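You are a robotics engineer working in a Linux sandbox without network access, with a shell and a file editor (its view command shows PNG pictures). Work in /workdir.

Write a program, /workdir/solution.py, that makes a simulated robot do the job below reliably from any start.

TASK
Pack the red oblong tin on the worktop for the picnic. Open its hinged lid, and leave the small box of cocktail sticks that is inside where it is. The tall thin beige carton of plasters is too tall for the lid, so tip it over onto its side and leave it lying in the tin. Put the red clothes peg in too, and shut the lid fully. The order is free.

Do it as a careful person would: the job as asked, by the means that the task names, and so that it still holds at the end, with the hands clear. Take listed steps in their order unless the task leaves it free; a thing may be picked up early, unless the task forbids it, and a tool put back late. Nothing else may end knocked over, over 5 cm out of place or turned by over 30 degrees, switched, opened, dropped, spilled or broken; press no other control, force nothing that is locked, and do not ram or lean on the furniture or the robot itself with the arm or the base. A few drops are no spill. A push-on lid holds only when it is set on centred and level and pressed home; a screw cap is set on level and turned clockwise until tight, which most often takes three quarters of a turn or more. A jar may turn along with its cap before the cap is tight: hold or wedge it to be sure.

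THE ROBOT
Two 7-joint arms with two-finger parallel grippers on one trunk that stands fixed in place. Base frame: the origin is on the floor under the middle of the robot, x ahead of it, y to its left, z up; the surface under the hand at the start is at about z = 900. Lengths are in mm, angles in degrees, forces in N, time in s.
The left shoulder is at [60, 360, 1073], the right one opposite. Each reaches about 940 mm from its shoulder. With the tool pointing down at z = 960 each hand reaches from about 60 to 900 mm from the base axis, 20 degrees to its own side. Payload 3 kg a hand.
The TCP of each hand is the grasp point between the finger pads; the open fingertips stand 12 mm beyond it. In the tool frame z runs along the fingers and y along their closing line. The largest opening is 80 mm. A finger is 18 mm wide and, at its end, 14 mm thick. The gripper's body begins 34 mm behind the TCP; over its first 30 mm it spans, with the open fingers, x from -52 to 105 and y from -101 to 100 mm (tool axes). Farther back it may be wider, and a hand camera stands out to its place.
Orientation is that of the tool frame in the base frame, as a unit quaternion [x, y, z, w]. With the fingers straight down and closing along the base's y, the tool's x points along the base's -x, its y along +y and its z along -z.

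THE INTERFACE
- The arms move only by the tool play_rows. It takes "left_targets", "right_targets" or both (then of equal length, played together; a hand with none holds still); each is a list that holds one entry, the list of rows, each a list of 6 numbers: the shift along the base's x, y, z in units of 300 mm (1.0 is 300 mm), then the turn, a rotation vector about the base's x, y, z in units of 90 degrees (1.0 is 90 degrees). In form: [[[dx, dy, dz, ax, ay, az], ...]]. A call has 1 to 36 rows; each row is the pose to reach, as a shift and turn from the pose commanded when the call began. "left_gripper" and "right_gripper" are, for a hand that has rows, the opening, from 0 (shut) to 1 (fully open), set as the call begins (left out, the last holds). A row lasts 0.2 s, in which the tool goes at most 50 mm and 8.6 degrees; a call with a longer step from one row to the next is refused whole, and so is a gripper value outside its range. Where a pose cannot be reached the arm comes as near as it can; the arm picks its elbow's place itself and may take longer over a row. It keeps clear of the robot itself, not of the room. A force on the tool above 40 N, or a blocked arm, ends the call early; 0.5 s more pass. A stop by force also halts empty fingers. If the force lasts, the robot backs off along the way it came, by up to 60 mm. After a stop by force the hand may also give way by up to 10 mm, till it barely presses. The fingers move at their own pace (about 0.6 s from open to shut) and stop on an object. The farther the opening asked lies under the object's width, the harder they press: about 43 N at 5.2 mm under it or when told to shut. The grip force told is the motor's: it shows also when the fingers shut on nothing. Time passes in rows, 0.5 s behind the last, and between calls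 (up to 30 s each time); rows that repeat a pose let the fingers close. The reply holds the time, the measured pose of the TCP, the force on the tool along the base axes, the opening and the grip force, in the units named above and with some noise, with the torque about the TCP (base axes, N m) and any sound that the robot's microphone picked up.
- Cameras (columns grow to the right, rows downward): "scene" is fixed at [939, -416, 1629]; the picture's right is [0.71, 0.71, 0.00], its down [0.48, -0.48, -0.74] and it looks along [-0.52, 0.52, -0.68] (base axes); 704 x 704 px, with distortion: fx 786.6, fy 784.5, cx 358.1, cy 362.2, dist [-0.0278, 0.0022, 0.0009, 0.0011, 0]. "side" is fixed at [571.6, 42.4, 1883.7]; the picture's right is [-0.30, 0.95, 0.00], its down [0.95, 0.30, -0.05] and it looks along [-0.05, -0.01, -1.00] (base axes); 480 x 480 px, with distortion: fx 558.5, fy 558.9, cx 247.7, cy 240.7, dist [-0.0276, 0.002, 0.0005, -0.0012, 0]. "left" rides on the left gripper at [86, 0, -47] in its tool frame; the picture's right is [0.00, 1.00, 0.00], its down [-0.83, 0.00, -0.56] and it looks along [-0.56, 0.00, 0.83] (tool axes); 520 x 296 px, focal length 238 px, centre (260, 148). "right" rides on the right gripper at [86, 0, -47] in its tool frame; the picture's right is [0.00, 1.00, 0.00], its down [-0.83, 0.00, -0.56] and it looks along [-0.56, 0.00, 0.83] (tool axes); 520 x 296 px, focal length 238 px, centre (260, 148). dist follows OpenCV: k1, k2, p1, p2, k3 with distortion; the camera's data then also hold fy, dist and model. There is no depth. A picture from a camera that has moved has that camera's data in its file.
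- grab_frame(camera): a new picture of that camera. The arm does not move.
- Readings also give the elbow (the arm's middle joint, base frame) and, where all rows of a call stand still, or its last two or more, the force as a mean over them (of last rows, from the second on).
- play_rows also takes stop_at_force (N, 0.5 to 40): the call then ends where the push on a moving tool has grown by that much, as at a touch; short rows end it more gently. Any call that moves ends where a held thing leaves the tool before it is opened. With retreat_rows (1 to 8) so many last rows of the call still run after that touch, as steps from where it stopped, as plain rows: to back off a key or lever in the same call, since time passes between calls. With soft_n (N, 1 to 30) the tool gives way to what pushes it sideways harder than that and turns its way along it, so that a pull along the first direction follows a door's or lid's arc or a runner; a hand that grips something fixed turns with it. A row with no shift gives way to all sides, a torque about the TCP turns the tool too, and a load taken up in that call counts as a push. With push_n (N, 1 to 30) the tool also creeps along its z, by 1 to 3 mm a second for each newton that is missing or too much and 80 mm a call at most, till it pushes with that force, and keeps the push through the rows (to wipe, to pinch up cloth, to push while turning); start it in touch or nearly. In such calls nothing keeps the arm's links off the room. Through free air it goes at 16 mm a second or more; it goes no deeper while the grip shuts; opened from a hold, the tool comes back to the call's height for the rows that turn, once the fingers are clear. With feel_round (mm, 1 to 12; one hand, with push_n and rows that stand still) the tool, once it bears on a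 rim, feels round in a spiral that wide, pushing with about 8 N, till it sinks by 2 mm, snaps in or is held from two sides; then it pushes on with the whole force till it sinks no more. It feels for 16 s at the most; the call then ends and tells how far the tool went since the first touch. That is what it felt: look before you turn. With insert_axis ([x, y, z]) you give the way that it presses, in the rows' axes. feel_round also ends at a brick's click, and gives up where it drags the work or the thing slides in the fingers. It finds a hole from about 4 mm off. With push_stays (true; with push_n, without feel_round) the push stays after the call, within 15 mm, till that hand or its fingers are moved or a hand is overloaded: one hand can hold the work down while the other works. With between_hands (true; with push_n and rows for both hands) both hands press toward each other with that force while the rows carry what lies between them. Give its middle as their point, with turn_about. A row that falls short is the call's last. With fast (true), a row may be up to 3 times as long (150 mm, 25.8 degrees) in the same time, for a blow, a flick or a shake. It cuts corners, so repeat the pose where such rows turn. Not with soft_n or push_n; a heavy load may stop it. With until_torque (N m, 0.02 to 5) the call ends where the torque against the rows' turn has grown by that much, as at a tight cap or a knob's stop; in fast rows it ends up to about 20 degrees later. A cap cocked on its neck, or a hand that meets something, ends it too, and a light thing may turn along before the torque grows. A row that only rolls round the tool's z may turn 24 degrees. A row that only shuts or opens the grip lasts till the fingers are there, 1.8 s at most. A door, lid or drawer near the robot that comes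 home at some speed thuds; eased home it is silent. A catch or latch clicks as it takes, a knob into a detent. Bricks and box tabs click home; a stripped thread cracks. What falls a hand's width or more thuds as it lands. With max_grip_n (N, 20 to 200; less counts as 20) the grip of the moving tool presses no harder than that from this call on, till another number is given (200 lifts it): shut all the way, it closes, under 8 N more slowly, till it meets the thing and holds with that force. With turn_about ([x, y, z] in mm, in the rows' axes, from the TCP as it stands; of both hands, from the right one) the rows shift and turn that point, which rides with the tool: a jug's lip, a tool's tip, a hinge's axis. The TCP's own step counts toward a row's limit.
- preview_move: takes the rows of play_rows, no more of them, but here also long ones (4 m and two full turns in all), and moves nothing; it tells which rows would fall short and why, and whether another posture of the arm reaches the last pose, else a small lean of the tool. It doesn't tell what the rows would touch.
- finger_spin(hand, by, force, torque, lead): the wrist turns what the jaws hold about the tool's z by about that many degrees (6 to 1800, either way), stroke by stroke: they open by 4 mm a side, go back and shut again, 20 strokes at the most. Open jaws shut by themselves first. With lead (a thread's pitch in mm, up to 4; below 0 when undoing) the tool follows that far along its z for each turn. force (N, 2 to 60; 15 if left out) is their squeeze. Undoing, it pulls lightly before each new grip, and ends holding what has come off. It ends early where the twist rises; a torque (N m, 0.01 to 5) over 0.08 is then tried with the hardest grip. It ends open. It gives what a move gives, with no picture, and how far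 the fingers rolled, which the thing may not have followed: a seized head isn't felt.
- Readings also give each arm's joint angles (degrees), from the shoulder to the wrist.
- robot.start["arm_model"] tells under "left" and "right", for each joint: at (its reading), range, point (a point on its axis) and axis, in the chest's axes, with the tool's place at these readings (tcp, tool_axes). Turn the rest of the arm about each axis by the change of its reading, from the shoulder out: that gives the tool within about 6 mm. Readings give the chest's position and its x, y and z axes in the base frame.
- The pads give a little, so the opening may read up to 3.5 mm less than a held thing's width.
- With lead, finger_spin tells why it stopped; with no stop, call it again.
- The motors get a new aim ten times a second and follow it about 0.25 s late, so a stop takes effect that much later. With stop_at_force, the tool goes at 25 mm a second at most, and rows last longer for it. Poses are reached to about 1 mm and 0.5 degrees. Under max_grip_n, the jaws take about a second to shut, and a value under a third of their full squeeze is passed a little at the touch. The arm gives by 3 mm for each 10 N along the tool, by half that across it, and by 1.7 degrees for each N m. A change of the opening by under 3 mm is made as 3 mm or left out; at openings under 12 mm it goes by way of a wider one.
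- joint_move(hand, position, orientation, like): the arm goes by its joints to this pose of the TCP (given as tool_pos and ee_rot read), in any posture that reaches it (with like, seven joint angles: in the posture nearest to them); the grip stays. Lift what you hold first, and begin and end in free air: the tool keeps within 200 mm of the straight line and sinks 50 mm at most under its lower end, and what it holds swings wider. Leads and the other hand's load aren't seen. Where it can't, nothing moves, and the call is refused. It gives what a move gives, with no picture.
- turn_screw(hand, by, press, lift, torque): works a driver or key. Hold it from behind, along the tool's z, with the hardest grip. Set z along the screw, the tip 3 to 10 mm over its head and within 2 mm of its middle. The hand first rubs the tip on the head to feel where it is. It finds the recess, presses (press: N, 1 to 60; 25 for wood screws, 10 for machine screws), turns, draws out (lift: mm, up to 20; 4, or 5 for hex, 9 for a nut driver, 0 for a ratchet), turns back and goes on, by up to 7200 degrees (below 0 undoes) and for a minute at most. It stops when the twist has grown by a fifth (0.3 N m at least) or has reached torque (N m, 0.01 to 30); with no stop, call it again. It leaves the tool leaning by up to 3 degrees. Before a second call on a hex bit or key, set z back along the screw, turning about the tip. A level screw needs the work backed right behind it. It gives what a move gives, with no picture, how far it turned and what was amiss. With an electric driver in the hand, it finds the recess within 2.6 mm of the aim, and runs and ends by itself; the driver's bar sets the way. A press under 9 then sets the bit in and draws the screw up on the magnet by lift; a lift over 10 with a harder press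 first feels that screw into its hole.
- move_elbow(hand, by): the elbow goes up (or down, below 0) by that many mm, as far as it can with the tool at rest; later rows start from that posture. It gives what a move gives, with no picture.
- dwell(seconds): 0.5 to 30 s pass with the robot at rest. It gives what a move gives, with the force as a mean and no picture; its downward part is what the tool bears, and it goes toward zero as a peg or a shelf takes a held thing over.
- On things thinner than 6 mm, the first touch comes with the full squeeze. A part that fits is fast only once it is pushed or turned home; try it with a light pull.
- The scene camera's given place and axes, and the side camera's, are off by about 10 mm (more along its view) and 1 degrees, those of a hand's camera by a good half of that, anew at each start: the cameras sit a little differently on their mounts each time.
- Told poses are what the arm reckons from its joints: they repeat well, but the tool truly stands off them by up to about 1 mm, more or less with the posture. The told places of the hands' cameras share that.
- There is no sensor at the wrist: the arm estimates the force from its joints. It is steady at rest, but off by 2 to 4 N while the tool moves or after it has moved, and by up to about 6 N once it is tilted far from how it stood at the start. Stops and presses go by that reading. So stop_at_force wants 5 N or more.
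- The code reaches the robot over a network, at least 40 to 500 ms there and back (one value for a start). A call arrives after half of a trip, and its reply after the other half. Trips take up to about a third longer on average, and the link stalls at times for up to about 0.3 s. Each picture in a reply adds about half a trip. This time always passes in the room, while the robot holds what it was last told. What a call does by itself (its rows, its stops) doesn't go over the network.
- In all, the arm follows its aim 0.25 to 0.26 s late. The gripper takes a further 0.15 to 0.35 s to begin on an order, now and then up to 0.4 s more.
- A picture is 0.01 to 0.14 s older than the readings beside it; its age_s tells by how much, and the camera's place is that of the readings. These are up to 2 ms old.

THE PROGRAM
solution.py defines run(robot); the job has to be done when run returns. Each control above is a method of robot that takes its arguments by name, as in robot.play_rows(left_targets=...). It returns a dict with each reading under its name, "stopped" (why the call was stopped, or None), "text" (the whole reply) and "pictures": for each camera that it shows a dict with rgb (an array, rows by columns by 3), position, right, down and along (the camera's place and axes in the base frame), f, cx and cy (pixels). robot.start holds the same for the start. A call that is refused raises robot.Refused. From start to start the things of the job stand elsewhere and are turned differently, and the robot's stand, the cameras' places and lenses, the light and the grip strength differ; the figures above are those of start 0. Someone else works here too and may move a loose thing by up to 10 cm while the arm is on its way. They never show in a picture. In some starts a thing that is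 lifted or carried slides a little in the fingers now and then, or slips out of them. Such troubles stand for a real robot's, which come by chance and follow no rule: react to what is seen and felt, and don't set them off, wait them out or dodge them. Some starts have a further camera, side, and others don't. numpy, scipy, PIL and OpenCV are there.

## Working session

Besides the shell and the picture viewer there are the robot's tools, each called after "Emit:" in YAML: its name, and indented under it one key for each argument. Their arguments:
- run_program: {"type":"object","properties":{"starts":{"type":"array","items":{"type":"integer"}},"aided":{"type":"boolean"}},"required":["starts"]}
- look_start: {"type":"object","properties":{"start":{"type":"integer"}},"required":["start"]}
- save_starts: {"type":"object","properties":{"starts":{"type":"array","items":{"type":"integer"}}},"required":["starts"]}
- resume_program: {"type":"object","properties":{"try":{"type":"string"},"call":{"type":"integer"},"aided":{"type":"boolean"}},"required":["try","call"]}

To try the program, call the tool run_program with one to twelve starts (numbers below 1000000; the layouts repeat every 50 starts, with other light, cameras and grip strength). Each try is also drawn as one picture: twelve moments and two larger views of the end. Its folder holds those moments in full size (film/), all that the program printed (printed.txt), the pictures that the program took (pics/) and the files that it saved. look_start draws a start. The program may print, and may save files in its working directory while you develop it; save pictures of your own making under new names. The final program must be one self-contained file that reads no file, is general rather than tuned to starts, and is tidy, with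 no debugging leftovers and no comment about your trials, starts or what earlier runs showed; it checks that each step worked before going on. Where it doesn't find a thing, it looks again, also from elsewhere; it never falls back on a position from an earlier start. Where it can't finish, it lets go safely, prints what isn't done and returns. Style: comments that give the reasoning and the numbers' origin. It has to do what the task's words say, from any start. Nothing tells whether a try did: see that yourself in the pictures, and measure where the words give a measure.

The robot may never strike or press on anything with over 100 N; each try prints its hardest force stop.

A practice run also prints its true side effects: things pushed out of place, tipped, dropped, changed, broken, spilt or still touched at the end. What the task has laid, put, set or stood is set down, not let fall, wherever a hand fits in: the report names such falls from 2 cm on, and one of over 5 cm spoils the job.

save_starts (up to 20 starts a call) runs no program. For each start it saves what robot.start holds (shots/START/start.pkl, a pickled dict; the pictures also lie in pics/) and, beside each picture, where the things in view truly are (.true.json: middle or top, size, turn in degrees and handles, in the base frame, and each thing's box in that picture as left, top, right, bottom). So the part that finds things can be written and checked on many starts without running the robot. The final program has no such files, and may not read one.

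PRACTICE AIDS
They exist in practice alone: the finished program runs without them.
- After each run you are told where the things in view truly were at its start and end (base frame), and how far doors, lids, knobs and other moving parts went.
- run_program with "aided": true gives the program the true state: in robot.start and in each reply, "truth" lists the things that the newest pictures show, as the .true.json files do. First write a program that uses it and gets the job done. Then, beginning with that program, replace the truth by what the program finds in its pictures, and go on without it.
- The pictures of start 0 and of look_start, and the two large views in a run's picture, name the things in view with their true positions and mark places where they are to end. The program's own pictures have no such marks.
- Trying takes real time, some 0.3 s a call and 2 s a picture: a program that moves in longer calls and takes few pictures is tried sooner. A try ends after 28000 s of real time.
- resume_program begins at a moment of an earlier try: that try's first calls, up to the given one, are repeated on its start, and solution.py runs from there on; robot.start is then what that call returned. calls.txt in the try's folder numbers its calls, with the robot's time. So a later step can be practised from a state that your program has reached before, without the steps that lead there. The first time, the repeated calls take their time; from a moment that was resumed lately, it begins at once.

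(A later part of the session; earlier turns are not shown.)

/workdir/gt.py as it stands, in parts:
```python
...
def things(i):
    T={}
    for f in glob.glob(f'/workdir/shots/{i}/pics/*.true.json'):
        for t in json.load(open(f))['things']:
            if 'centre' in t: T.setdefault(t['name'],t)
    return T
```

```bash
cd /workdir; python3 - <<'E'
import glob
from PIL import Image, ImageDraw
ims=[]
for k in range(42,50):
    fs=sorted(glob.glob(f'runs/031_start{k}/film/*.png'))
    for f in fs[-2:]:
        im=Image.open(f).convert('RGB').resize((400,400)); ImageDraw.Draw(im).text((5,5),f"{k} {f.split('/')[-1]}",fill=(255,255,0)); ims.append(im)
S=Image.new('RGB',(1600,1600))
for i,im in enumerate(ims): S.paste(im,(400*(i%4),400*(i//4)))
S.save('my/ends31.png')
E
cat parts/30_view.py | sed -n 1,190p
```

```text
# ------------------------------------------------------------------ seeing

CAMERA = shift(86, 0, -47)      # in the tool frame; from the task, as are its axes
CAMERA[:3, :3] = unit(np.array([(0, 1, 0), (-0.83, 0, -0.56), (-0.56, 0, 0.83)])).T

WORKTOP = (145, 122, 90)        # its colour in a camera without a cast
CELL = 2.0                      # a map of the worktop's plane within the arms' reach
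MAP = grid(np.arange(400, 960, CELL), np.arange(-660, 660, CELL), [TOP]).reshape(-1, 660, 3)


def blur(image, sigma):
    return cv2.GaussianBlur(image, (0, 0), sigma)


def lookup(image, pixels):
    """The image's values at these pixel places, NaN outside it."""
    places = np.float32(np.clip(pixels, -9, 9999)).reshape(len(pixels), -1, 2)
    values = cv2.remap(image, places, None, cv2.INTER_LINEAR, borderValue=(np.nan,) * 4)
    return values.reshape(pixels.shape[:-1] + image.shape[2:])


class View:
    """A hand camera's picture with the camera's pose (x right, y down, z along)."""

    def __init__(self, hand, picture, opening):
        self.hand, self.opening = hand, opening
        self.rgb = self.raw = np.asarray(picture["rgb"], np.float32)
        self.f = picture["f"]
        self.centre = np.array([picture["cx"], picture["cy"]]) - 0.5
        self.told = shift(*picture["position"])
        self.told[:3, :3] = np.transpose([picture[k] for k in ("right", "down", "along")])
        self.pose = self.told
        self.tool = self.told @ inverse(CAMERA)

    def project(self, points):
        local = (points - self.pose[:3, 3]) @ self.pose[:3, :3]
        return self.f * local[..., :2] / np.maximum(local[..., 2:], 1.0) + self.centre

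    def lay_flat(self, image, frame, size):
        """The image on a frame's x-y plane, in cells round its origin: x across, y down."""
        local = inverse(self.pose) @ frame @ shift(*(1 - np.array(size)) * CELL / 2)
        lens = np.array([[self.f, 0, self.centre[0]], [0, self.f, self.centre[1]], [0, 0, 1]])
        return cv2.warpPerspective(image, lens @ local[:3, [0, 1, 3]] * (CELL, CELL, 1), size,
                                   flags=cv2.INTER_LINEAR | cv2.WARP_INVERSE_MAP, borderValue=(np.nan,) * 4)

    def on_plane(self, pixels, z):
        rays = np.column_stack([(pixels - self.centre) / self.f, np.ones(len(pixels))])
        rays = rays @ self.pose[:3, :3].T
        return self.pose[:3, 3] + rays * (z - self.pose[2, 3]) / rays[:, 2:]

    def hidden(self, solids):
        """The pixels that the fingers or these convex solids take up, with a margin."""
        half = self.opening / 2
        finger = np.vstack([grid((-9, 9), (half, half + 14), [12]), grid((-11, 11), (half, half + 28), [-34])])
        mask = np.zeros(self.rgb.shape[:2], np.uint8)
        for points in [apply(self.tool, finger), apply(self.tool, finger * (1, -1, 1)), *solids]:
            pixels = np.clip(self.project(points), -9999, 9999).round().astype(np.int32)
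            cv2.fillConvexPoly(mask, cv2.convexHull(pixels), 1)
        return cv2.dilate(mask, np.ones((5, 5))) > 0

    def shows(self, points, solids):
        """The share of the points that are in the picture and not hidden."""
        return np.mean(lookup(np.float32(self.hidden(solids)), self.project(points)) < 0.5)

    def grain(self):
        """The worktop's speckle on the map, free of shading."""
        grey = np.log(self.rgb.mean(2) + 10)
        return lookup(np.clip(blur(grey, 0.7) - blur(grey, 2.5), -0.1, 0.1), self.project(MAP))


# What sets each thing off from its surroundings, as layers of a picture that
# step by about 1 at its edge. Ratios and logarithms take out the light's strength.

def red_layers(view):
    """Oranges, wood and warm shadows lack blue as well as green; red paint lacks both alike."""
    r, g, b = np.moveaxis(view.rgb, 2, 0)
    return np.clip((r - 2 * g + b) / (r + g + b + 20) / 0.2, 0, 1.5)[..., None]


def tin_layers(view):
    """From above, the open tin shows only a thin red rim round its dark inside."""
    return np.dstack([red_layers(view), 0.7 * np.log(view.rgb[..., 1] + 20)])


def green_layers(view):
    r, g, b = np.moveaxis(view.rgb, 2, 0)
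    return np.clip((g - r + 0.2 * (g - b)) / (r + g + b + 20) / 0.035, -1.5, 1.5)[..., None]


def card_layers(view):
    """The card is only some 6 % pinker than the worktop, so brightness has to help.

    Nothing on the carton is strongly coloured: what is must make no edges of its own."""
    r, g, b = np.moveaxis(np.log(view.rgb + 10), 2, 0)
    redder, yellower = (c - np.median(c) for c in (r - g, g - b))
    pink = redder - 0.45 * yellower
    foreign = (abs(blur(pink, 1.5) - 0.06) > 0.14) | (abs(blur(yellower, 1.5)) > 0.3)
    return np.dstack([np.where(foreign, np.nan, g / 0.35), np.where(foreign, 0, pink / 0.06)])


def bright_layers(view):
    """In or on the dark tin, the carton is simply the bright thing."""
    return np.log(view.rgb[..., 1:2] + 20) / 0.5


def lid_layers(view):
    """The peg is a stronger red than the lid; the lid's gloss adds to red and green alike."""
    return np.log(np.maximum(view.rgb[..., :1] - view.rgb[..., 1:2], 0) + 20) / 0.2


def match_grain(a, b, search, half=12):
    """Pairs of map places at which two pictures show the same patch of grain."""
    rim = half + search
    whole = ndimage.minimum_filter(np.isfinite(a + b), 2 * half + 1)
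    a, b = np.nan_to_num(a), np.nan_to_num(b)
    pairs = []
    for i, j in itertools.product(*[range(rim, n - rim, 14) for n in a.shape]):
        if not whole[i, j]:
            continue
        score = cv2.matchTemplate(b[i - rim:i + rim + 1, j - rim:j + rim + 1],
                                  a[i - half:i + half + 1, j - half:j + half + 1], cv2.TM_CCOEFF_NORMED)
        _, best, _, (c, r) = cv2.minMaxLoc(score)
        if best > 0.5 and 0 < r < 2 * search and 0 < c < 2 * search:
            peak = [k - search + (lo - hi) / (2 * (lo + hi - 2 * best) - 1e-9)      # a parabola's top
                    for k, (lo, hi) in ((r, score[[r - 1, r + 1], c]), (c, score[r, [c - 1, c + 1]]))]
            pairs.append([MAP[i, j], MAP[i, j] + CELL * np.array([*peak, 0])])
    return np.array(pairs).reshape(-1, 2, 3)


def calibrate(views):
    """Each hand camera's true pose relative to its told one.

    The mounts are off by some 6 mm and 0.6 degrees, but the hands' own poses are
    good to 1 mm. So the right mounts are those with which all pictures put each
    patch of the worktop's grain at one place."""
    def mount(params):
        found = {}
        for hand, p in zip(SIDE, params.reshape(2, 6)):
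            found[hand] = shift(*6 * p[:3])
            found[hand][:3, :3] = Rotation.from_rotvec(0.6 * p[3:], degrees=True).as_matrix()
        for view in views:
            view.pose = view.told @ found[view.hand]
        return found

    def misfit(params):
        mount(params)
        errors = [(a.on_plane(pa, TOP) - b.on_plane(pb, TOP))[:, :2].ravel() for a, b, pa, pb in matches]
        return np.concatenate(errors + [0.3 * params])

    params = np.zeros(12)
    for search, outlier_mm in ((14, 3.0), (3, 0.7)):
        matches = []
        for (a, grain_a), (b, grain_b) in itertools.combinations([(v, v.grain()) for v in views], 2):
            pairs = match_grain(grain_a, grain_b, search)
            matches.append((a, b, a.project(pairs[:, 0]), b.project(pairs[:, 1])))
        params = least_squares(misfit, params, loss="cauchy", f_scale=outlier_mm).x
    return mount(params)


def free_strip(views):
    """The x of the worktop's front edge and of the row of crockery at its back.

    Only on bare worktop does the grain agree from picture to picture."""
    agree = np.zeros(MAP.shape[:2])
    for a, b in itertools.combinations([v.grain() for v in views], 2):
        both = np.isfinite(a + b)
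        a, b = np.where(both, a, 0), np.where(both, b, 0)
        agree = np.maximum(agree, blur(a * b, 4) / np.sqrt(blur(a * a, 4) * blur(b * b, 4) + 1e-9))
    bare = agree[:, abs(MAP[0, :, 1]) < 520] > 0.6
    front = np.argmax(bare.mean(1) > 0.5) + 2       # the window blurs each border by 4 mm or so
    depths = np.cumprod(bare[front + 5:], 0).sum(0) * CELL + 10
    # Shorter runs end at the things of the job, longer ones pass between the crockery.
    if np.mean(depths > 200) < 0.25:
        raise Mishap("the worktop wasn't made out")
    return MAP[front, 0, 0], MAP[front, 0, 0] + np.percentile(depths[depths > 200], 25)


def white_balance(views, front, back):
    """The gains that take out each hand camera's colour cast: most of the free strip is bare worktop."""
    strip = MAP[(front < MAP[:, 0, 0]) & (MAP[:, 0, 0] < back)]
    gains = {}
    for hand in SIDE:
        colours = [lookup(view.raw, view.project(strip)) for view in views if view.hand == hand]
        gains[hand] = np.float32(WORKTOP / np.nanmedian(colours, (0, 1, 2)))
    for view in views:
        view.rgb = view.raw * gains[view.hand]
    return gains
```

View /workdir/my/ends31.png

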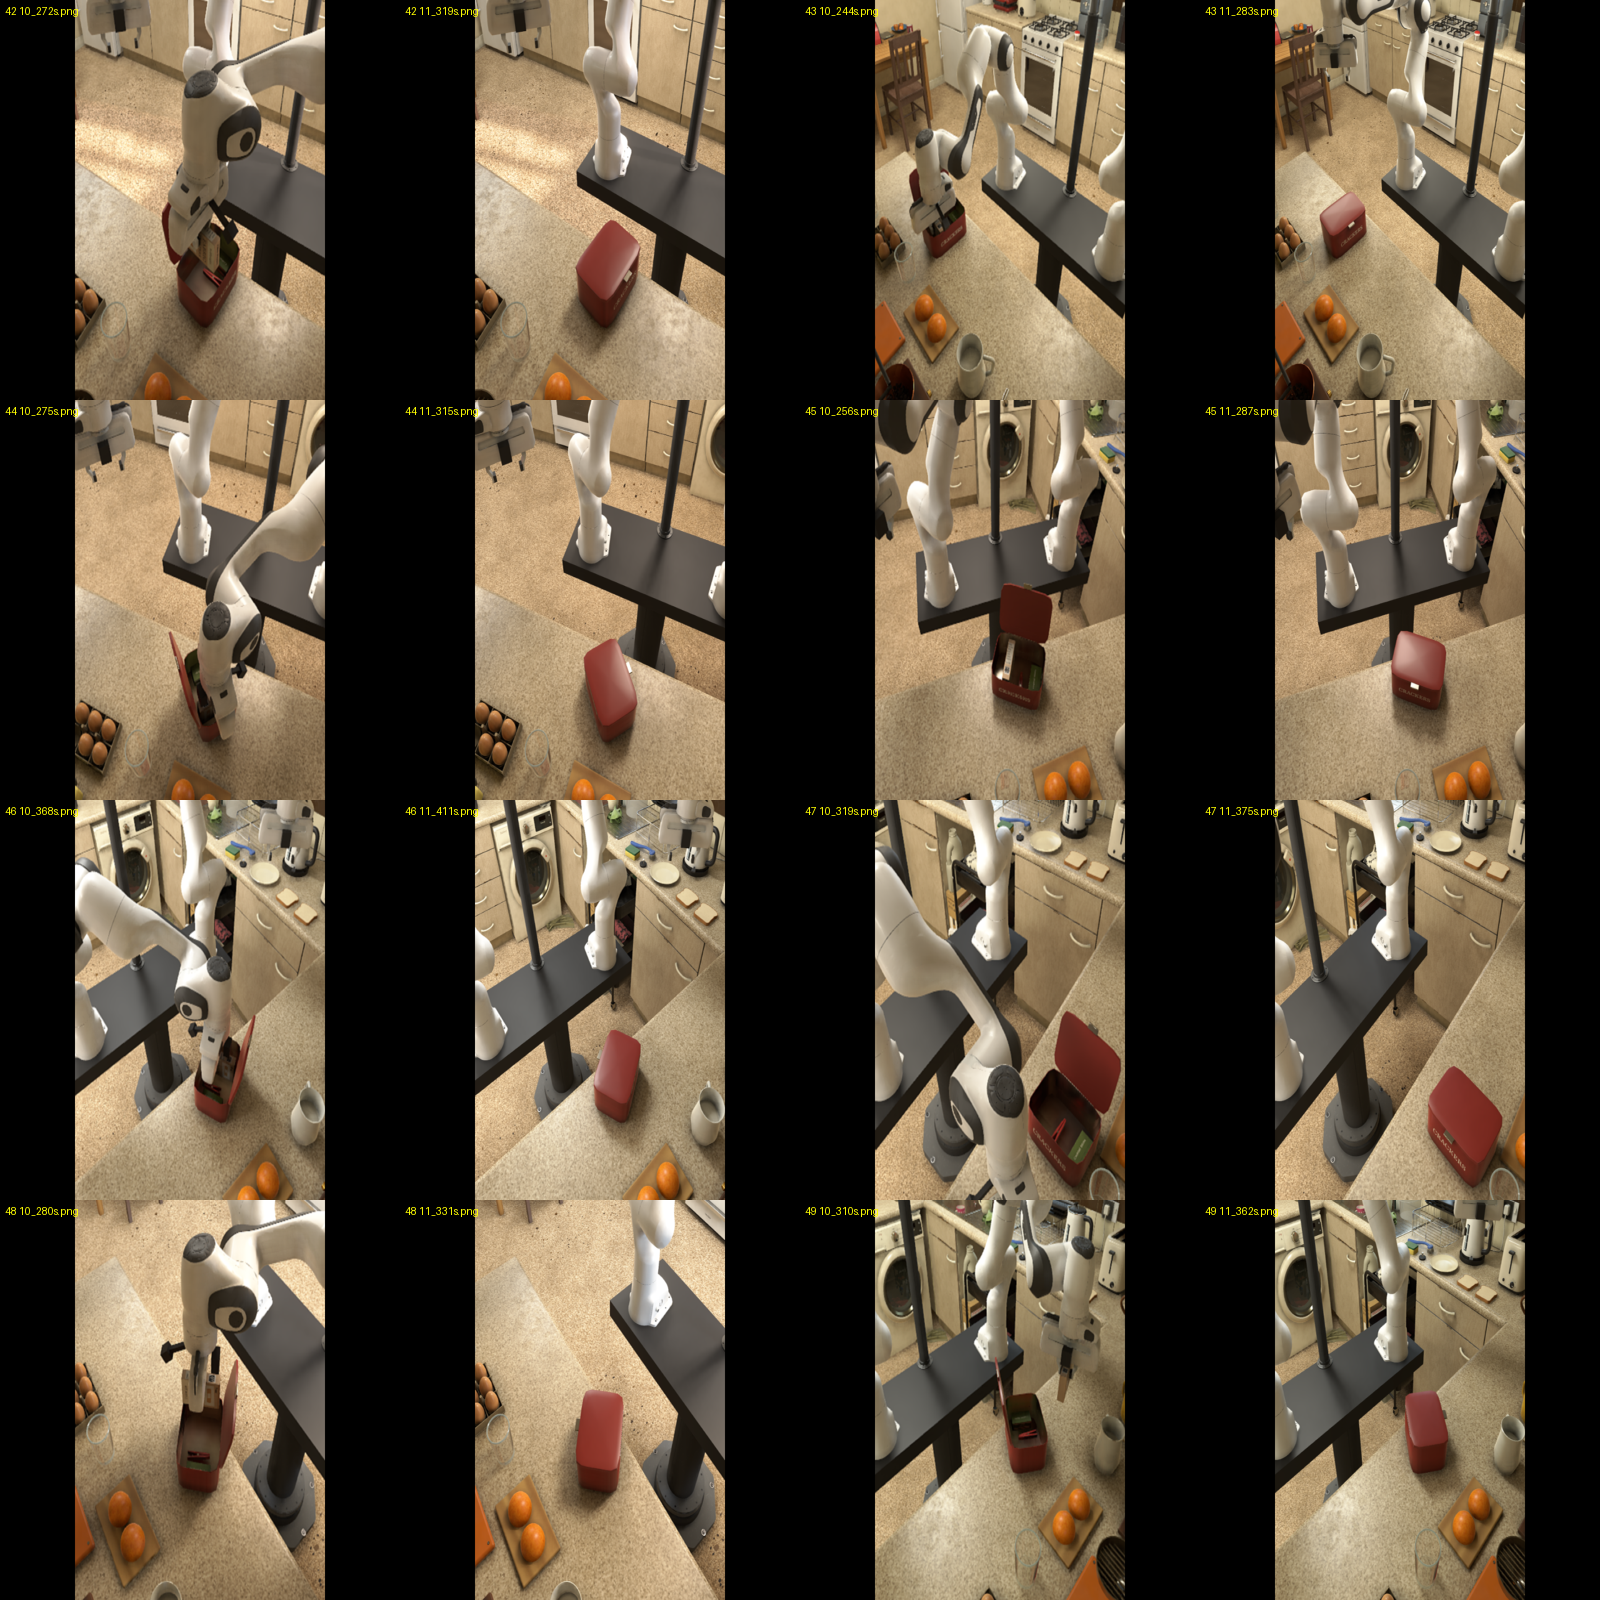

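```bash
cd /workdir; cat parts/40_find.py; cat build.sh final.sh; cat t5.py; cat plan_all.sh; cat dev.py | head -80; nproc
```

```text
SURE, FAIR = 0.55, 0.48         # true outlines fit at 0.5 to 0.8, chance ones at up to 0.46


def strip_area(front, back):
    return shift((front + back) / 2), (back - front, 1200)


def search_tops(views, layers, size, top, area, hidden, count):
    """Likely places (x, y, yaw) of a box in an area (pose, extent): where its top's four edges show.

    Each picture is laid flat at that height. Averaging the steps along an edge
    before taking their size cancels the worktop's speckle."""
    middle, extent = area
    images = [np.where(v.hidden(hidden)[..., None], np.nan, np.atleast_3d(blur(layers(v), 1.0))) for v in views]
    halves = [round(s / CELL / 2) for s in size[:2]]
    found = []
    for yaw in np.arange(0, 180, 7.5):
        frame = placed(*middle[:2, 3], top, yaw)
        cells = tuple(int(n) for n in (abs(frame[:2, :2].T @ middle[:2, :2]) @ extent + size[0]) / CELL + 6)
        steps, seen = np.zeros((2, *cells[::-1]), np.float32), 1.0
        for view, image in zip(views, images):
            flat = view.lay_flat(image, frame, cells)
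            seen += np.isfinite(view.lay_flat(view.rgb[..., 0], frame, cells))
            for axis, window in enumerate([(2 * halves[0] - 1, 1), (1, 2 * halves[1] - 1)]):
                step = cv2.patchNaNs(cv2.Sobel(flat, -1, axis, 1 - axis, ksize=1), 0)
                step = np.atleast_3d(cv2.blur(step, window))
                steps[axis] += np.tanh(np.sqrt(np.einsum("ijk,ijk->ij", step, step)))
        # The root favours four fair edges over one strong line.
        score = sum(np.roll(np.sqrt(steps[axis] / seen), way * halves[1 - axis], axis)
                    for axis in (0, 1) for way in (-1, 1))
        peaks = np.argwhere((score == cv2.dilate(score, np.ones((9, 9)))) & (score > 0))
        places = apply(frame, np.pad((peaks[:, ::-1] - (np.array(cells) - 1) / 2) * CELL, ((0, 0), (0, 1))))
        within = (2 * abs(apply(inverse(middle), places)[:, :2]) < extent).all(1)
        found += [(score[i, j], *p[:2], yaw) for (i, j), p in zip(peaks[within], places[within])]
    best = []
    for _, x, y, yaw in sorted(found, reverse=True):
        if all(np.hypot(x - u, y - v) > 8 or abs((yaw - w + 90) % 180 - 90) > 15 for u, v, w in best):
            best.append((x, y, yaw))
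            if len(best) == count:
                break
    return best


def fit(views, layers, model, start, scales, hidden=(), first_step=2.0):
    """The parameters near start with which a model's outline lies on edges in the views.

    model gives a list of convex solids for stacks of parameters; scales is the change
    of each that moves the outline by about 1 mm. Also gives how well the part in view
    fits (0 to 1) and how many whole outlines that part comes to."""
    best = np.array(start, float)
    around = grid(*[range(-2, 3)] * len(best)) * scales
    centre = len(around) // 2
    along = np.linspace(0.06, 0.94, 16)[:, None]
    prepared = [(view, layers(view), np.float32(view.hidden(hidden))) for view in views]
    for step in first_step / 2 ** np.arange(4):
        trials = best + step * around
        solids = model(*trials.T)
        score, seen, outlines = np.zeros(len(trials)), 1e-6, 0.0
        for (view, image, mask), points in itertools.product(prepared, solids):
            depth = ((points[centre] - view.pose[:3, 3]) @ view.pose[:3, 2]).mean()
            hull = cv2.convexHull(np.float32(view.project(points[centre])), returnPoints=False)[:, 0]
            ends = view.project(points[:, hull])[:, :, None]
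            edges = np.roll(ends, 1, 1) - ends
            places = ends + along * edges
            visible = lookup(mask, places[centre]) < 0.5
            for other in [s for s in solids if s is not points]:        # only the joint outline counts
                cover = cv2.convexHull(np.float32(view.project(other[centre])))
                visible &= [[cv2.pointPolygonTest(cover, p, True) < 0 for p in edge]
                            for edge in places[centre].tolist()]
            if depth < 30 or not visible.any():
                continue
            reach = np.clip(step * view.f / depth, 1.3, 8)
            soft = blur(image, 0.5 * reach)
            across = reach * unit(edges[..., ::-1] * (1, -1))
            steps = np.nan_to_num(lookup(soft, places + across) - lookup(soft, places - across))
            steps = steps.reshape(*places.shape[:3], -1) * visible[..., None]
            mean = steps.sum(2) / np.maximum(visible.sum(1), 1)[:, None]
            lengths = np.linalg.norm(edges[centre, :, 0], axis=1)
            weights = lengths * visible.mean(1)
            # A single layer is high on the thing, so there the step's sign counts.
            score += np.tanh(mean[..., 0] if image.shape[2] == 1 else np.linalg.norm(mean, axis=2)) @ weights
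            seen += weights.sum()
            outlines += weights.sum() / lengths.sum() / len(solids)
        best = trials[np.argmax(score)] if score.any() else best
    return best, score.max() / seen, outlines


def standing(size, base):
    """The model of a thing that rests on a level surface."""
    return lambda x, y, yaw: [apply(placed(x, y, base + size[2] / 2, yaw), shape_of(size))]


def fit_tin(views, tin, angle, hidden=(), first_step=2.0):
    """The tin's pose and lid angle near the given ones, and how well they fit."""
    def model(x, y, yaw, lid=0.0):
        pose = placed(x, y, TOP, yaw)
        parts = [apply(pose, BODY), apply(lid_pose(pose, lid), LID)]
        return parts if angle else [np.concatenate(parts, -2)]

    count = 4 if angle else 3
    found, quality, _ = fit(views, tin_layers, model, (*tin[:2, 3], heading(tin), angle)[:count],
                            (1, 1, 0.6, 0.6)[:count], hidden, first_step)
    return placed(*found[:2], TOP, found[2]), found[3] if angle else 0.0, quality


def find_tin(views, area):
    """The shut or open tin anywhere in an area. A shut one may come out back to front."""
    fits = []
    for layers, top, angles in ((red_layers, LID_TOP, [0]), (tin_layers, RIM, [OPEN, 75, 45, 20])):
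        for x, y, yaw in search_tops(views, layers, (180, 130), TOP + top, area, [], 2):
            fits += [fit_tin(views, placed(x, y, TOP, yaw + way), angle)
                     for angle in angles for way in ((90, -90) if angle else [90])]
    return max(fits, key=lambda f: f[2], default=(None, 0.0, 0.0))


def lettering(views, tin, hidden):
    """How strongly the wall at the tin's +x is patterned, or None if no view shows it."""
    wall = apply(tin, grid([65], np.arange(-50, 50, CELL), np.arange(20, 66, CELL))).reshape(50, -1, 3)
    found = []
    for view in views:
        pixels = view.project(wall)
        green = np.log(lookup(np.where(view.hidden(hidden), np.nan, view.rgb[..., 1]), pixels) + 10)
        if unit(view.pose[:3, 3] - wall[25, 11]) @ tin[:3, 0] > 0.15 and np.isfinite(green).all():
            found.append(np.std(green - blur(green, 3)))
    return max(found, default=None)


def fit_thing(views, layers, thing, hidden, first_step=2.0):
    """A resting thing near the given pose, and how well it fits."""
    pose, size = thing
    (x, y, yaw), quality, outlines = fit(views, layers, standing(size, base_of(thing)), (*pose[:2, 3], heading(pose)),
                                         (1, 1, 115 / size[0]), hidden, first_step)
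    return Thing(placed(x, y, pose[2, 3], yaw), size), quality * min(outlines / 0.5, 1)


def find_thing(views, layers, sizes, base, area, hidden, count):
    """The best fit of a thing of one of these sizes on a level surface, and its quality."""
    best = None, 0.0
    for size in sizes:
        for x, y, yaw in search_tops(views, layers, size, base + size[2], area, hidden, count):
            fits = [fit_thing(views, layers, Thing(placed(x, y, base + size[2] / 2, yaw + way), size), hidden)
                    for way in ((0, 180) if size == PEG else [0])]
            best = max([best, *fits], key=lambda f: f[1])
            if best[1] > SURE:      # another size may still fit better
                break
    return best


cd /workdir; python3 -c "import dev" && cat main.py tail.py > solution.py && python3 -m pyflakes solution.py 2>/dev/null; wc -l solution.py
cd /workdir; cat parts/*.py | grep -v -E '^\s*note\(|# dev$' > my/final.py; python3 - <<'PY'
s=open('/workdir/my/final.py').read().rstrip()+'\n'
open('/workdir/my/final.py','w').write(s)
compile(s,'f','exec')
print(len(s.splitlines()),'lines; longest',max(map(len,s.splitlines())),'; over 120:',sum(len(l)>120 for l in s.splitlines()))
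PY
python3 lint.py my/final.py; grep -n "note\b\|truth" my/final.py
from dev import *
def scene_of(i):
    tin,c,p=true_scene(i)
    d=pickle.load(open('my/d.pkl','rb'))[i]
    return Scene(510+d,800+d,tin,0.,{'carton':c,'peg':p})
ok=lambda h,w:True
def lev(sc,n,m):
    for k,(_,hi,_,dp,_) in [(0,LEEWAYS[0]),(1,LEEWAYS[2]),(2,LEEWAYS[-3]),(3,LEEWAYS[-2]),(4,LEEWAYS[-1])]:
        s2=sc._replace(back=sc.back+dp)
        if sc.in_tin(m.goal): s2=when_packing(s2,n)
        if end_costs(s2,n,m.hand,m.grasp,m.goal[None],False)[0]<np.inf and end_costs(s2,n,m.hand,m.grasp,sc.things[n].pose[None],True)[0]<np.inf and whole_way(s2,n,m,hi): return k
def desc(sc,n,m):
    k=lev(sc,n,m); k='' if k==0 else '!%s'%k
    if sc.in_tin(m.goal):
        y=(inverse(sc.tin)@m.goal)[1,3]
        return ('C%s%.0fd%.0f'%(m.hand[0],m.grasp.cost,35-m.grasp.hold[2,3]) if n=='carton' else 'P%s%.0f'%(m.hand[0],m.goal[2,3]-909.5))+'@%.0f'%y+k
    return '%s%s%.0f'%(n[0],m.hand[0],m.grasp.cost)+k+'e%.0f'%(m.goal[0,3]-sc.front)
def after(sc,n,m):
    t=settled(Thing(m.goal,sc.things[n].size))
    if sc.in_tin(t.pose): t.pose[2,3]=TOP+FLOOR+t.size[2]/2
    return sc.having(n,t)
def stage(sc):
    out=''
    for _ in range(5):
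        for n in('carton','peg'):
            m=plan_move(sc,n,ok)
            if m is None: out+=' %s-none'%n
            elif not sc.in_tin(m.goal):
                out+=' '+desc(sc,n,m); sc=after(sc,n,m); break
        else: break
    return sc,out
def pack(s2):
    out=''
    for _ in range(7):
        W=[n for n in ('peg','carton') if n not in s2.inside()]
        if not W: return out
        if len(W)==2 and carton_first(s2): W=W[::-1]
        for n in W:
            m=plan_move(s2,n,ok)
            if m: out+=' '+desc(s2,n,m); s2=after(s2,n,m); break
        else: break
    return out+' FAILS'
def opened(sc,sd=1): return sc._replace(angle=OPEN).having('sticks',Thing(sc.tin@shift(0,63*sd,16.5),STICKS))
if __name__=='__main__':
  for i in map(int,sys.argv[1:]):
    sc=scene_of(i); t0=time.time(); out='%d (%.0f %.0f %.0f)'%(i,*sc.tin[:2,3],heading(sc.tin))
    sc,o=stage(sc); out+=o
    for mn,a,e in ((leading,0,68),(pushing,68,104),(shutting,105,0)):
        try: out+=' %.1s%d/%d'%plan_lid(sc._replace(angle=a),mn,e,ok)
        except GiveUp: out+=' LIDFAILS'
    for sd in (1,-1)[:1+(i%4==2)]: out+=' |'+pack(opened(sc,sd))
    print(out,'%.0fs'%(time.time()-t0),flush=True)
export OMP_NUM_THREADS=1; python3 -c "import dev"; (timeout 1500 python3 t5.py $(seq 0 2 39) > my/p0.txt 2>&1 & sleep 2; timeout 1500 python3 t5.py $(seq 1 2 39) > my/p1.txt 2>&1; wait); sort -n my/p0.txt my/p1.txt > my/p.txt
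import glob, pickle, json, time, sys, os, numpy as np, cv2
np.set_printoptions(precision=2, suppress=True, linewidth=200)
src=''.join(open(f).read() for f in sorted(glob.glob('/workdir/parts/*.py'))).rstrip()+'\n'
open('/workdir/main.py','w').write(src)
from main import *
import main as M, gt
IDS=[0,3,4,7,10,13,16,22,30,33,34,39]
def survey(i):
    return [View(h,p,80) for h,p,t in pickle.load(open(f'/workdir/runs/006_start{i}/views.pkl','rb'))]
def calibrated(i):
    v=survey(i); m=pickle.load(open(f'/workdir/my/mounts{i}.pkl','rb'))
    for x in v: x.pose=x.told@m[x.hand]
    return v
def true_scene(i):
    T=gt.things(i); t=T['crackers tin']; c=T['fabric plasters box']; p=T['clothes peg']
    pc=apply(placed(*p['centre'],p['yaw']),np.array([[0,-4.3,0]]))[0]
    return placed(*t['centre'][:2],TOP,t['yaw']-90), Thing(placed(*c['centre'],c['yaw']),UPRIGHT), Thing(placed(pc[0],pc[1],905.5,p['yaw']),PEG)
def draw(v,solids,img=None,sc=1):
    im=bgr(v) if img is None else np.repeat(np.nan_to_num(np.clip(img,0,1)*255,nan=100).astype(np.uint8)[...,None],3,2)
    im=cv2.resize(im,None,fx=sc,fy=sc,interpolation=cv2.INTER_LINEAR)
    for s in solids:
        cv2.polylines(im,[cv2.convexHull(np.round(np.clip((v.project(s)+.5)*sc-.5,-9999,9999)*8).astype(np.int32))],True,(0,255,0),1,cv2.LINE_AA,3)
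    return im
def sheet(ims,cols,out='my/a.png'):
    H=max(i.shape[0] for i in ims); W=max(i.shape[1] for i in ims)
    ims=[cv2.copyMakeBorder(i,0,H-i.shape[0],0,W-i.shape[1],0) for i in ims]
    while len(ims)%cols: ims.append(ims[0]*0)
    cv2.imwrite(out,np.vstack([np.hstack(ims[i:i+cols]) for i in range(0,len(ims),cols)]))
def err(a,b,sym=360):
    d=a[:3,3]-b[:3,3]; return '(%.1f %.1f %.1f°)'%(d[0],d[1],(heading(a)-heading(b)+sym/2)%sym-sym/2)
def load_run(name,balance=True):
    L=pickle.load(open(f'/workdir/runs/{name}/log.pkl','rb')); V=[]
    for d in L['views']:
        v=View(d['hand'],d['picture'],d['width']); v.pose=v.told@L['mounts'][v.hand]; v.where=d['where']; v.call=d['call']
        s=d['scene']; v.scene=None if s is None else Scene(*s[:4],{n:Thing(*t) for n,t in s[4].items()})
        t=d['truth']; t=t['things'] if isinstance(t,dict) else (t or [])
        v.truth={}
        for x in t:
            if 'centre' in x: v.truth.setdefault(x['name'],x)
        V.append(v)
    sc=next((v.scene for v in V if v.scene is not None),None)
    if sc is not None and balance:
        G=white_balance(V[:8],sc.front,sc.back)
        for v in V: v.rgb=v.raw*G[v.hand]
    return V,L['calls']
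def bgr(v): return np.ascontiguousarray(v.raw[...,::-1].astype(np.uint8))
def show(r,a,b,thing='clothes peg'):
    V,C=load_run(r); print(r)
    for n in range(a,b+1):
        name,k,o=C[n-1]
        if name=='play_rows':
            h='left' if 'left_targets' in k else 'right'
            print(' ',n,h[0],len(k[h+'_targets'][0]),*[y if 'gripper' in x else x[:4] for x,y in k.items() if 'targets' not in x],'t',o['time_s'],o[h+'_tool_pos'],'F',o[h+'_contact_force'],'w',o[h+'_width'],(o['stopped'] or '')[11:60],o.get('heard') or '')
        elif name=='grab_frame':
            print(' ',n,'look v%d'%[v.call for v in V].index(n),[(x['centre'],x['yaw'],x.get('tilt')) for x in o['truth'] if x['name']==thing and 'centre' in x][:1])
2
```

```bash
cd /workdir; cat t45.py; cat t35.py | head -40; cat ed.py; cat tail.py; ls my | head -80; python3 - <<'E'
import gt
T=gt.things(40) if False else None
E
sed -n 1,40p gt.py
```

```text
from t5 import *
import main as M
# least intrusion of the chosen grasp for pegs near the back row
sc0=scene_of(12); sc0=sc0._replace(back=810.)
sc0=sc0.having('carton',Thing(placed(660,330,935,45),ON_SIDE))
def intrusion(sc,m):
    t=sc.things['peg'].pose@m.grasp.reach
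    ways=t@shift(z=np.linspace(0,-70,8))
    return -clearance(m.hand,ways[:,None],hand_balls(m.grasp.opening),sc.room_boxes()[1:]).min()
for dx in map(int,sys.argv[1:]):
    out='%d:'%dx; t0=time.time()
    for yaw in range(-180,180,30):
        p=Thing(placed(810+dx,-280,905.5,yaw+2),PEG)
        if solid(p)[:,0].max()>812: out+=' %d:-'%yaw; continue
        sc=sc0.having('peg',p); m=plan_move(sc,'peg',ok)
        out+=' %d:'%yaw+('none' if m is None else '%.0f(w%.0f l%.0f)'%(intrusion(sc,m),m.grasp.width,np.degrees(np.arccos(-m.grasp.reach[2,2]))))
    print(out,'%.0fs'%(time.time()-t0),flush=True)
from t5 import *
def synth(seed):
    rng=np.random.default_rng(seed); U=rng.uniform; d=rng.choice([0,50])
    while True:
        tin=placed(U(560,705)+d,np.clip(rng.normal(-15,105),-265,180),TOP,U(-180,180))
        if 800+d-apply(tin,BODY)[:,0].max()>22 and 800+d-apply(lid_pose(tin,105),LID)[:,0].max()>-15 and tin[0,3]<712: break
    body=[(tin@shift(z=40),(130,180,80)),(lid_pose(tin,105)@shift(z=84),(130,180,9))]
    while True:
        c=Thing(placed(U(525,735)+d,U(130,475),955,U(-180,180)),UPRIGHT)
        if room_round(c.pose[None],UPRIGHT,body)[0]>20 and 800+d-solid(c)[:,0].max()>45: break
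    while True:
        p=Thing(placed(U(530,757)+d,U(-472,-70),905.5,U(-180,180)),PEG)
        if room_round(p.pose[None],PEG,body)[0]>19 and 800+d-solid(p)[:,0].max()>20: break
    return Scene(510+d,800+d,tin,0.,{'carton':c,'peg':p})
if __name__=='__main__':
  for i in map(int,sys.argv[1:]):
    sc=synth(i); t0=time.time(); out='%d d%d (%.0f %.0f %.0f)'%(i,sc.front-510,*sc.tin[:2,3],heading(sc.tin))
    sc,o=stage(sc); out+=o
    for mn,a,e in ((leading,0,68),(pushing,68,104),(shutting,105,0)):
        try: out+=' %.1s%d/%d'%plan_lid(sc._replace(angle=a),mn,e,ok)
        except GiveUp: out+=' LIDFAILS'
    out+=' |'+pack(opened(sc,1))
    print(out,'%.0fs'%(time.time()-t0),flush=True)
def sub(f,a,b,n=1):
    s=open(f).read(); assert s.count(a)>=1,(f,a); open(f,'w').write(s.replace(a,b) if n==0 else s.replace(a,b,n))
def between(f,a,b,new):
    s=open(f).read(); i=s.index(a); j=s.index(b,i) if b else len(s); open(f,'w').write(s[:i]+new+s[j:])
B,T,V,F,A,P,R,J=['/workdir/parts/%s.py'%n for n in '10_base 20_things 30_view 40_find 50_arm 60_plan 70_robot 80_job'.split()]


# ---- dev tail
import pickle, time as _time, traceback
_LOG, _VIEWS, _J = [], [], []
def _fmt(v):
    if isinstance(v, str) and v.startswith('stopped in'): return 'STOP'
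    if isinstance(v, Thing): return _fmt(v.pose) + 'h%d' % v.size[2]
    if isinstance(v, np.ndarray) and v.shape == (4, 4):
        return '(%.1f %.1f %.1f|%.1f p%.1f)' % (*v[:3, 3], heading(v), np.degrees(np.arcsin(np.clip(-v[2, 0], -1, 1))))
    if isinstance(v, (float, np.floating)): return '%.2f' % v
    if isinstance(v, (list, tuple, np.ndarray)): return '[' + ' '.join(_fmt(x) for x in v) + ']'
    return str(v)
def note(*a):
    t = _J[0].arms.reading['time_s'] if _J else 0
    _LOG.append('%5.0f v%d ' % (t, len(_VIEWS) - 1) + ' '.join(_fmt(v) for v in a))
class _Spy:
    def __init__(s, r): s.r = r; s.start = r.start; s.Refused = r.Refused; s.calls = []
    def __getattr__(s, n):
        def f(**k):
            out = getattr(s.r, n)(**k)
            s.calls.append((n, k, {a: b for a, b in out.items() if a != 'pictures'}))
            if n == 'grab_frame':
                h = k['camera']; j = _J[0]
                _VIEWS.append(dict(hand=h, picture=out['pictures'][h], truth=out.get('truth'), width=j.arms.width(h), scene=None if j.scene is None else tuple(j.scene[:4]) + ({n: tuple(t) for n, t in j.scene.things.items()},),
                                   where=[f.name for f in traceback.extract_stack()[-6:-2]], call=len(s.calls)))
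            if n == 'preview_move' and any('fall short' in a for a in out): note('PREVIEW', out['text'][:300])
            if n == 'play_rows' and (out['stopped'] or 'short' in out['text'] or 'sound' in out['text'] or 'hear' in out['text']):
                note('call', len(s.calls), (out['stopped'] or '')[:70], {a: str(b)[:150] for a, b in out.items() if a not in s.start and a not in ('truth', 'stopped') and 'allow' not in a and 'stopped' not in a and 'mean' not in a})
            return out
        return f
_run, _init = run, Job.__init__
def _new_init(self, robot):
    _init(self, robot); _J.append(self)
Job.__init__ = _new_init
def run(robot):
    spy = _Spy(robot); t0 = _time.process_time()
    try:
        _run(spy)
    except Exception:
        note(traceback.format_exc()); print('CRASH', traceback.format_exc()[-300:])
    finally:
        note('cpu', _time.process_time() - t0)
        open('log.txt', 'w').write('\n'.join(_LOG) + '\n')
        pickle.dump(dict(views=_VIEWS, mounts=_J[0].arms.mounts, calls=spy.calls), open('log.pkl', 'wb'))
a.png
b.png
bad.pkl
bal0.pkl
bal1.pkl
cast.pkl
close.pkl
d.pkl
ends31.png
final.py
fit_held.txt
in0.pkl
in1.pkl
m1.png
m2.png
m3.png
mounts0.pkl
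mounts10.pkl
mounts13.pkl
mounts16.pkl
mounts22.pkl
mounts3.pkl
mounts30.pkl
mounts33.pkl
mounts34.pkl
mounts39.pkl
mounts4.pkl
mounts7.pkl
o1.txt
o2.txt
old_final.py
p.txt
p0.txt
p1.txt
p_013.txt
p_027.txt
p_028.txt
p_before.txt
parts_009
parts_013
parts_019
parts_022
parts_024
parts_027
parts_031
prof.pkl
s0.txt
s1.txt
s_flat.txt
s_peg.txt
t44.txt
y0.txt
y1.txt
import pickle, json, glob, os, numpy as np
def load(i): return pickle.load(open(f'/workdir/shots/{i}/start.pkl','rb'))
def things(i):
    T={}
    for f in glob.glob(f'/workdir/shots/{i}/pics/*.true.json'):
        for t in json.load(open(f))['things']:
            if 'centre' in t: T.setdefault(t['name'],t)
    return T
```

```bash
cd /workdir; cp -r parts my/parts_031_check; diff -r my/parts_031 my/parts_031_check && rm -r my/parts_031_check; cp solution.py my/solution_031.py; head -50 my/s_flat.txt; echo; head -50 my/s_peg.txt; grep -l FLAT t*.py; ls runs/031_start40/pics | head -40
```

```text
0  *f(603 191 15 g121 b197) cl5 cl0 pl26 | Pl19@18 Cl0@-36 12s
1  cl10 pr11 | Pl19@18 *f(618 196 52 g32 b182) cl5 cl10 Cl0@-36 10s
2  *f(648 390 -67 g276 b152) cl0 cl10 cr9 pl65 | Pr19@18 Cr0@-36 58s
3  cl10 pr60!2 | Pr34@27!1 *f(737 7 -72 g59 b113) cl0 cr10 Cr23@-12 33s
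4  *f(663 446 -9 g427 b137) cl0 cr0 cl10 | Pr19@18 Cl0@-36 35s
5  cl10 | Pr19@18 *f(691 194 -174 g33 b109) cl5 cr5 cl5 Cl0@-36 11s
6  *f(650 376 133 g78 b200) cl0 cl10 cl0 pr11 | Pl19@18 Cl23@-36 37s
7  cr0 pr30 pl17 | Pl19@18 *f(683 178 -46 g77 b167) cl0 cl10 Cl0@-36 20s
8  *f(647 526 115 g283 b153) cl0 cl10 pr60!2 | Pr19@18 Cl5@-36 12s
9  cl10 | Pr19@18 *f(603 -29 23 g26 b197) cr10 cl10 Cr5@-36 14s
10  *f(585 231 -62 g149 b215) cl0 cr10 pl12 | Cl0@24 Pr34@-27 41s
11  cl10 pr21 | Pr19@18 *f(696 262 -143 g44 b104) cl9 cl0 cl10 Cl5@-36 15s
12  *f(677 456 68 g246 b123) cl0 cl10 | Pr19@18 Cl0@-36 10s
13  cl5 pr17 | Pr19@18 *f(664 -39 -68 g77 b136) cl0 cr10 Cr0@-36 17s
14  *f(752 394 -107 g220 b98) cl0!2 cl10 | Pr19@18 Cl0@-12 7s
15  cr5 pr26 | Pr19@18 *f(613 -326 124 g79 b187) cr5 cr5 Cr0@-36 20s
16  *f(682 160 8 g55 b168) cl10!3 cr10 pr26 | Pr19@18 Cr0@-36 50s
17  cr0 pr3 | Pr19@18 *f(730 -248 -159 g86 b120) cr10 cr10 Cr0@-36 17s
18  *f(650 377 101 g163 b150) cl5 cl10 pl3 | Pl19@18 Cl0@-36 7s
19  cl10 cr9 | Pr19@18 *f(731 -232 112 g35 b119) cr10!3 cl5 Cr0@-36 39s
20  *f(634 498 -110 g262 b166) cl0 cl5 | Pr19@0 Cl5@-36 7s
21  cl5 | Pr19@18 *f(617 260 -7 g79 b183) cr0 cl10 Cl0@-36 13s
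22  *f(591 172 140 g29 b209) cr0 cl5 pr30!3 pr3 | Pr19@18 cl0 Cl0@-36 26s
23  cl0 pr21 | Pr19@-9 *f(617 -116 46 g54 b183) cl10 cr5 Cr0@-36 15s
24  *f(648 472 -153 g299 b202) cl10 cr5 | pr3 Pl19@27 Cl5@0 16s
25  cl10 | Pr19@18 *f(675 240 78 g37 b125) cl5!2 cl10 Cl0@-36 10s
26  *f(706 280 87 g135 b94) cl0!3 cl10 pr8 | Pr19@18 Cl0@-36 8s
27  cl0 pr3 | Pr19@9 *f(624 -58 44 g60 b176) cl10 cr0 Cr0@-36 22s
28  *f(656 264 -84 g42 b144) cl0 cl5 pl8 | pr12 Pr19@18 Cl0@-36 24s
29  cr10 pr12 | Pr19@18 *f(704 -191 -173 g98 b96) cl5 cl10 Cr0@-36 24s
30  *f(638 379 33 g288 b162) cl0 cr5 pl65 | Pr20@-9 Cl9@-36 10s
31  cl10 pr3 | Pr19@18 *f(678 38 -118 g57 b122) cl10!3 shut cr5 | Cr0@-36 37s
32  *f(677 205 -10 g158 b123) cr0 cl10 pr11 | Pr19@18 Cl0@-36 12s
33  cl10 | Pr19@18 *f(643 92 -33 g39 b157) cr0 cr10 Cl0@-36 12s
34  *f(597 327 87 g263 b203) cl0 cr10 | Pr19@18 Cr0@-36 14s
35  cl0 cr0 | Pr19@18 *f(616 -377 -23 g153 b184) cr5 cr10 Cr0@-36 47s
36  *f(582 227 167 g16 b218) cr0 cl5 pr3 | Pl20@18 Cl9@-36 9s
37  cr10 pr60 | Pl19@18 *f(715 72 -108 g61 b85) cl0!3 cr0 cr5 Cl0@-36 27s
38  *f(638 186 129 g29 b212) cl0 cl10 pr21 | Pr19@27 Cl5@0 10s
39  cl5 pr26!3 pr21 | Pl19@18 *f(598 40 49 g23 b202) cl5 cl10 Cl5@-24 16s

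0  cl0 *p(661 -241 -31 g28 b139) pr14 | Pl18@18 Cl0@-36 6s
1  cl10 pr6 | *p(578 -167 52 g81 b222) Pl18@18 Cl0@-36 5s
2  cl5 *p(573 -234 54 g126 b227) pr10 | Pr18@18 Cr0@-36 16s
3  cl10 pr60!2 | *p(778 -328 -72 g24 b72) Cr23@-12 FAILS no hand can bring the peg into t 24s
4  cl5 | *p(723 -306 -9 g115 b77) pr6 Pr18@18 Cl0@-36 7s
5  cl10 | *p(633 -249 -174 g175 b167) Pr18@18 Cl0@-24 4s
6  cl5 *p(643 -165 133 g236 b207) pr6 | Pl18@18 Cr10@-36 14s
7  cr0 pr28 pl19 | *p(613 253 -81 g156 b237) Pl18@18 Cl0@-36 12s
8  cl0 *p(686 -218 115 g151 b114) pr10 | Pr18@18 Cl0@-24 9s
9  cl10 | *p(623 -473 -143 g156 b177) Pr18@27 Cr5@-36 5s
10  cr10 *p(604 -173 -62 g33 b196) pl37 | Pl36@-9!1 Cl0@24 23s
11  cl10 pr34 | *p(682 -66 -143 g39 b118) pr34 Pr19@18 Cl5@-36 8s
12  cl0 | *p(557 -168 -37 g106 b243) Pr18@18 Cl0@-24 5s
13  cl5 pr16 | *p(691 -510 -68 g121 b109) pr20 Pr18@18 Cr0@-36 10s
14  cl0 | *p(732 -278 -107 g198 b118) pr34 Pr18@18 Cl0@-12 6s
15  cr5 pr24 | *p(643 -525 124 g309 b157) Pr18@18 Cr0@-24 11s
16  cr10 *p(632 -242 34 g99 b218) pr10 | Pr18@18 Cr0@-36 16s
17  cr0 pr2 | *p(713 -448 -159 g315 b137) pr6 Pr18@18 Cr0@-36 11s
18  cl10 | *p(640 -79 -157 g25 b160) pl28 Pl18@18 Cl0@-36 5s
19  cl10 cr9 | *p(592 -296 99 g152 b258) Pr18@18 Cr0@-36 24s
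20  cl5 | *p(658 -389 44 g324 b142) Pr18@-9 Cl5@-36 3s
21  cl5 | *p(570 -539 -104 g455 b230) Pr18@18 Cl0@-24 5s
22  cl5 *p(717 -398 32 g255 b83) | Pr18@18 Cl0@-24!1 31s
23  cl0 pr20 | *p(647 -317 46 g288 b153) Pr18@-9 Cr0@-36 8s
24  cl5 | *p(679 -354 -153 g259 b171) Pr19@-27 Cl5@0 4s
25  cl10 | *p(605 -216 78 g113 b195) Pr18@18 Cl0@-36 5s
26  cl10 *p(598 -359 24 g257 b202) pr10 | Pr18@18 Cl0@-24 6s
27  cl0 pr2 | *p(609 -262 44 g296 b191) Pr19@-9 Cr0@-36 11s
28  cl5 *p(685 -254 -84 g184 b115) pr20 | Pl18@18 Cl0@-36 13s
29  cr10 pr10 | *p(702 -337 -173 g269 b98) pr2 Pr18@18 Cr0@-36 20s
30  cl5 *p(561 -3 33 g23 b239) pr24 | Pr19@-9 Cl9@-36 9s
31  cl10 pr10 | *p(674 -311 -118 g75 b126) pr10 Pr18@18 Cr0@-24 9s
32  cr5 *p(697 -226 -10 g34 b103) pr69!2 | Pr18@18 Cl0@-36 8s
33  cl10 | *p(608 -339 73 g130 b192) Pr18@18 Cl0@-36 5s
34  cl5 | *p(733 -469 87 g233 b67) pr37!2 pr19 Pr18@18 Cr0@-36 17s
35  cl0 cr0 | *p(714 -265 0 g68 b86) pr10 Pl18@18 Cr0@-24 38s
36  cl5 *p(717 -398 -38 g354 b83) | Pr19@-9 Cl9@-36 4s
37  cr10 pr28 | *p(606 -440 25 g205 b194) Pr19@18!1 Cl0@-36 40s
38  cl0 *p(715 -160 -101 g48 b135) pr2 | Pr18@27 Cl5@0 7s
39  cl5 pr24!3 pr20 | *p(558 234 -75 g240 b242) Pl18@18 Cl5@-24 11s
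t12.py
t16.py
t3.py
000_left.json
000_left.png
000_right.json
000_right.png
000_scene.json
000_scene.png
000_side.json
000_side.png
004_left.json
004_left.png
006_left.json
006_left.png
009_left.json
009_left.png
011_left.json
011_left.png
017_right.json
017_right.png
019_right.json
019_right.png
022_right.json
022_right.png
024_right.json
024_right.png
032_left.json
032_left.png
044_left.json
044_left.png
046_left.json
046_left.png
049_left.json
049_left.png
051_left.json
051_left.png
056_right.json
056_right.png
059_right.json
059_right.png
062_right.json
062_right.png
```

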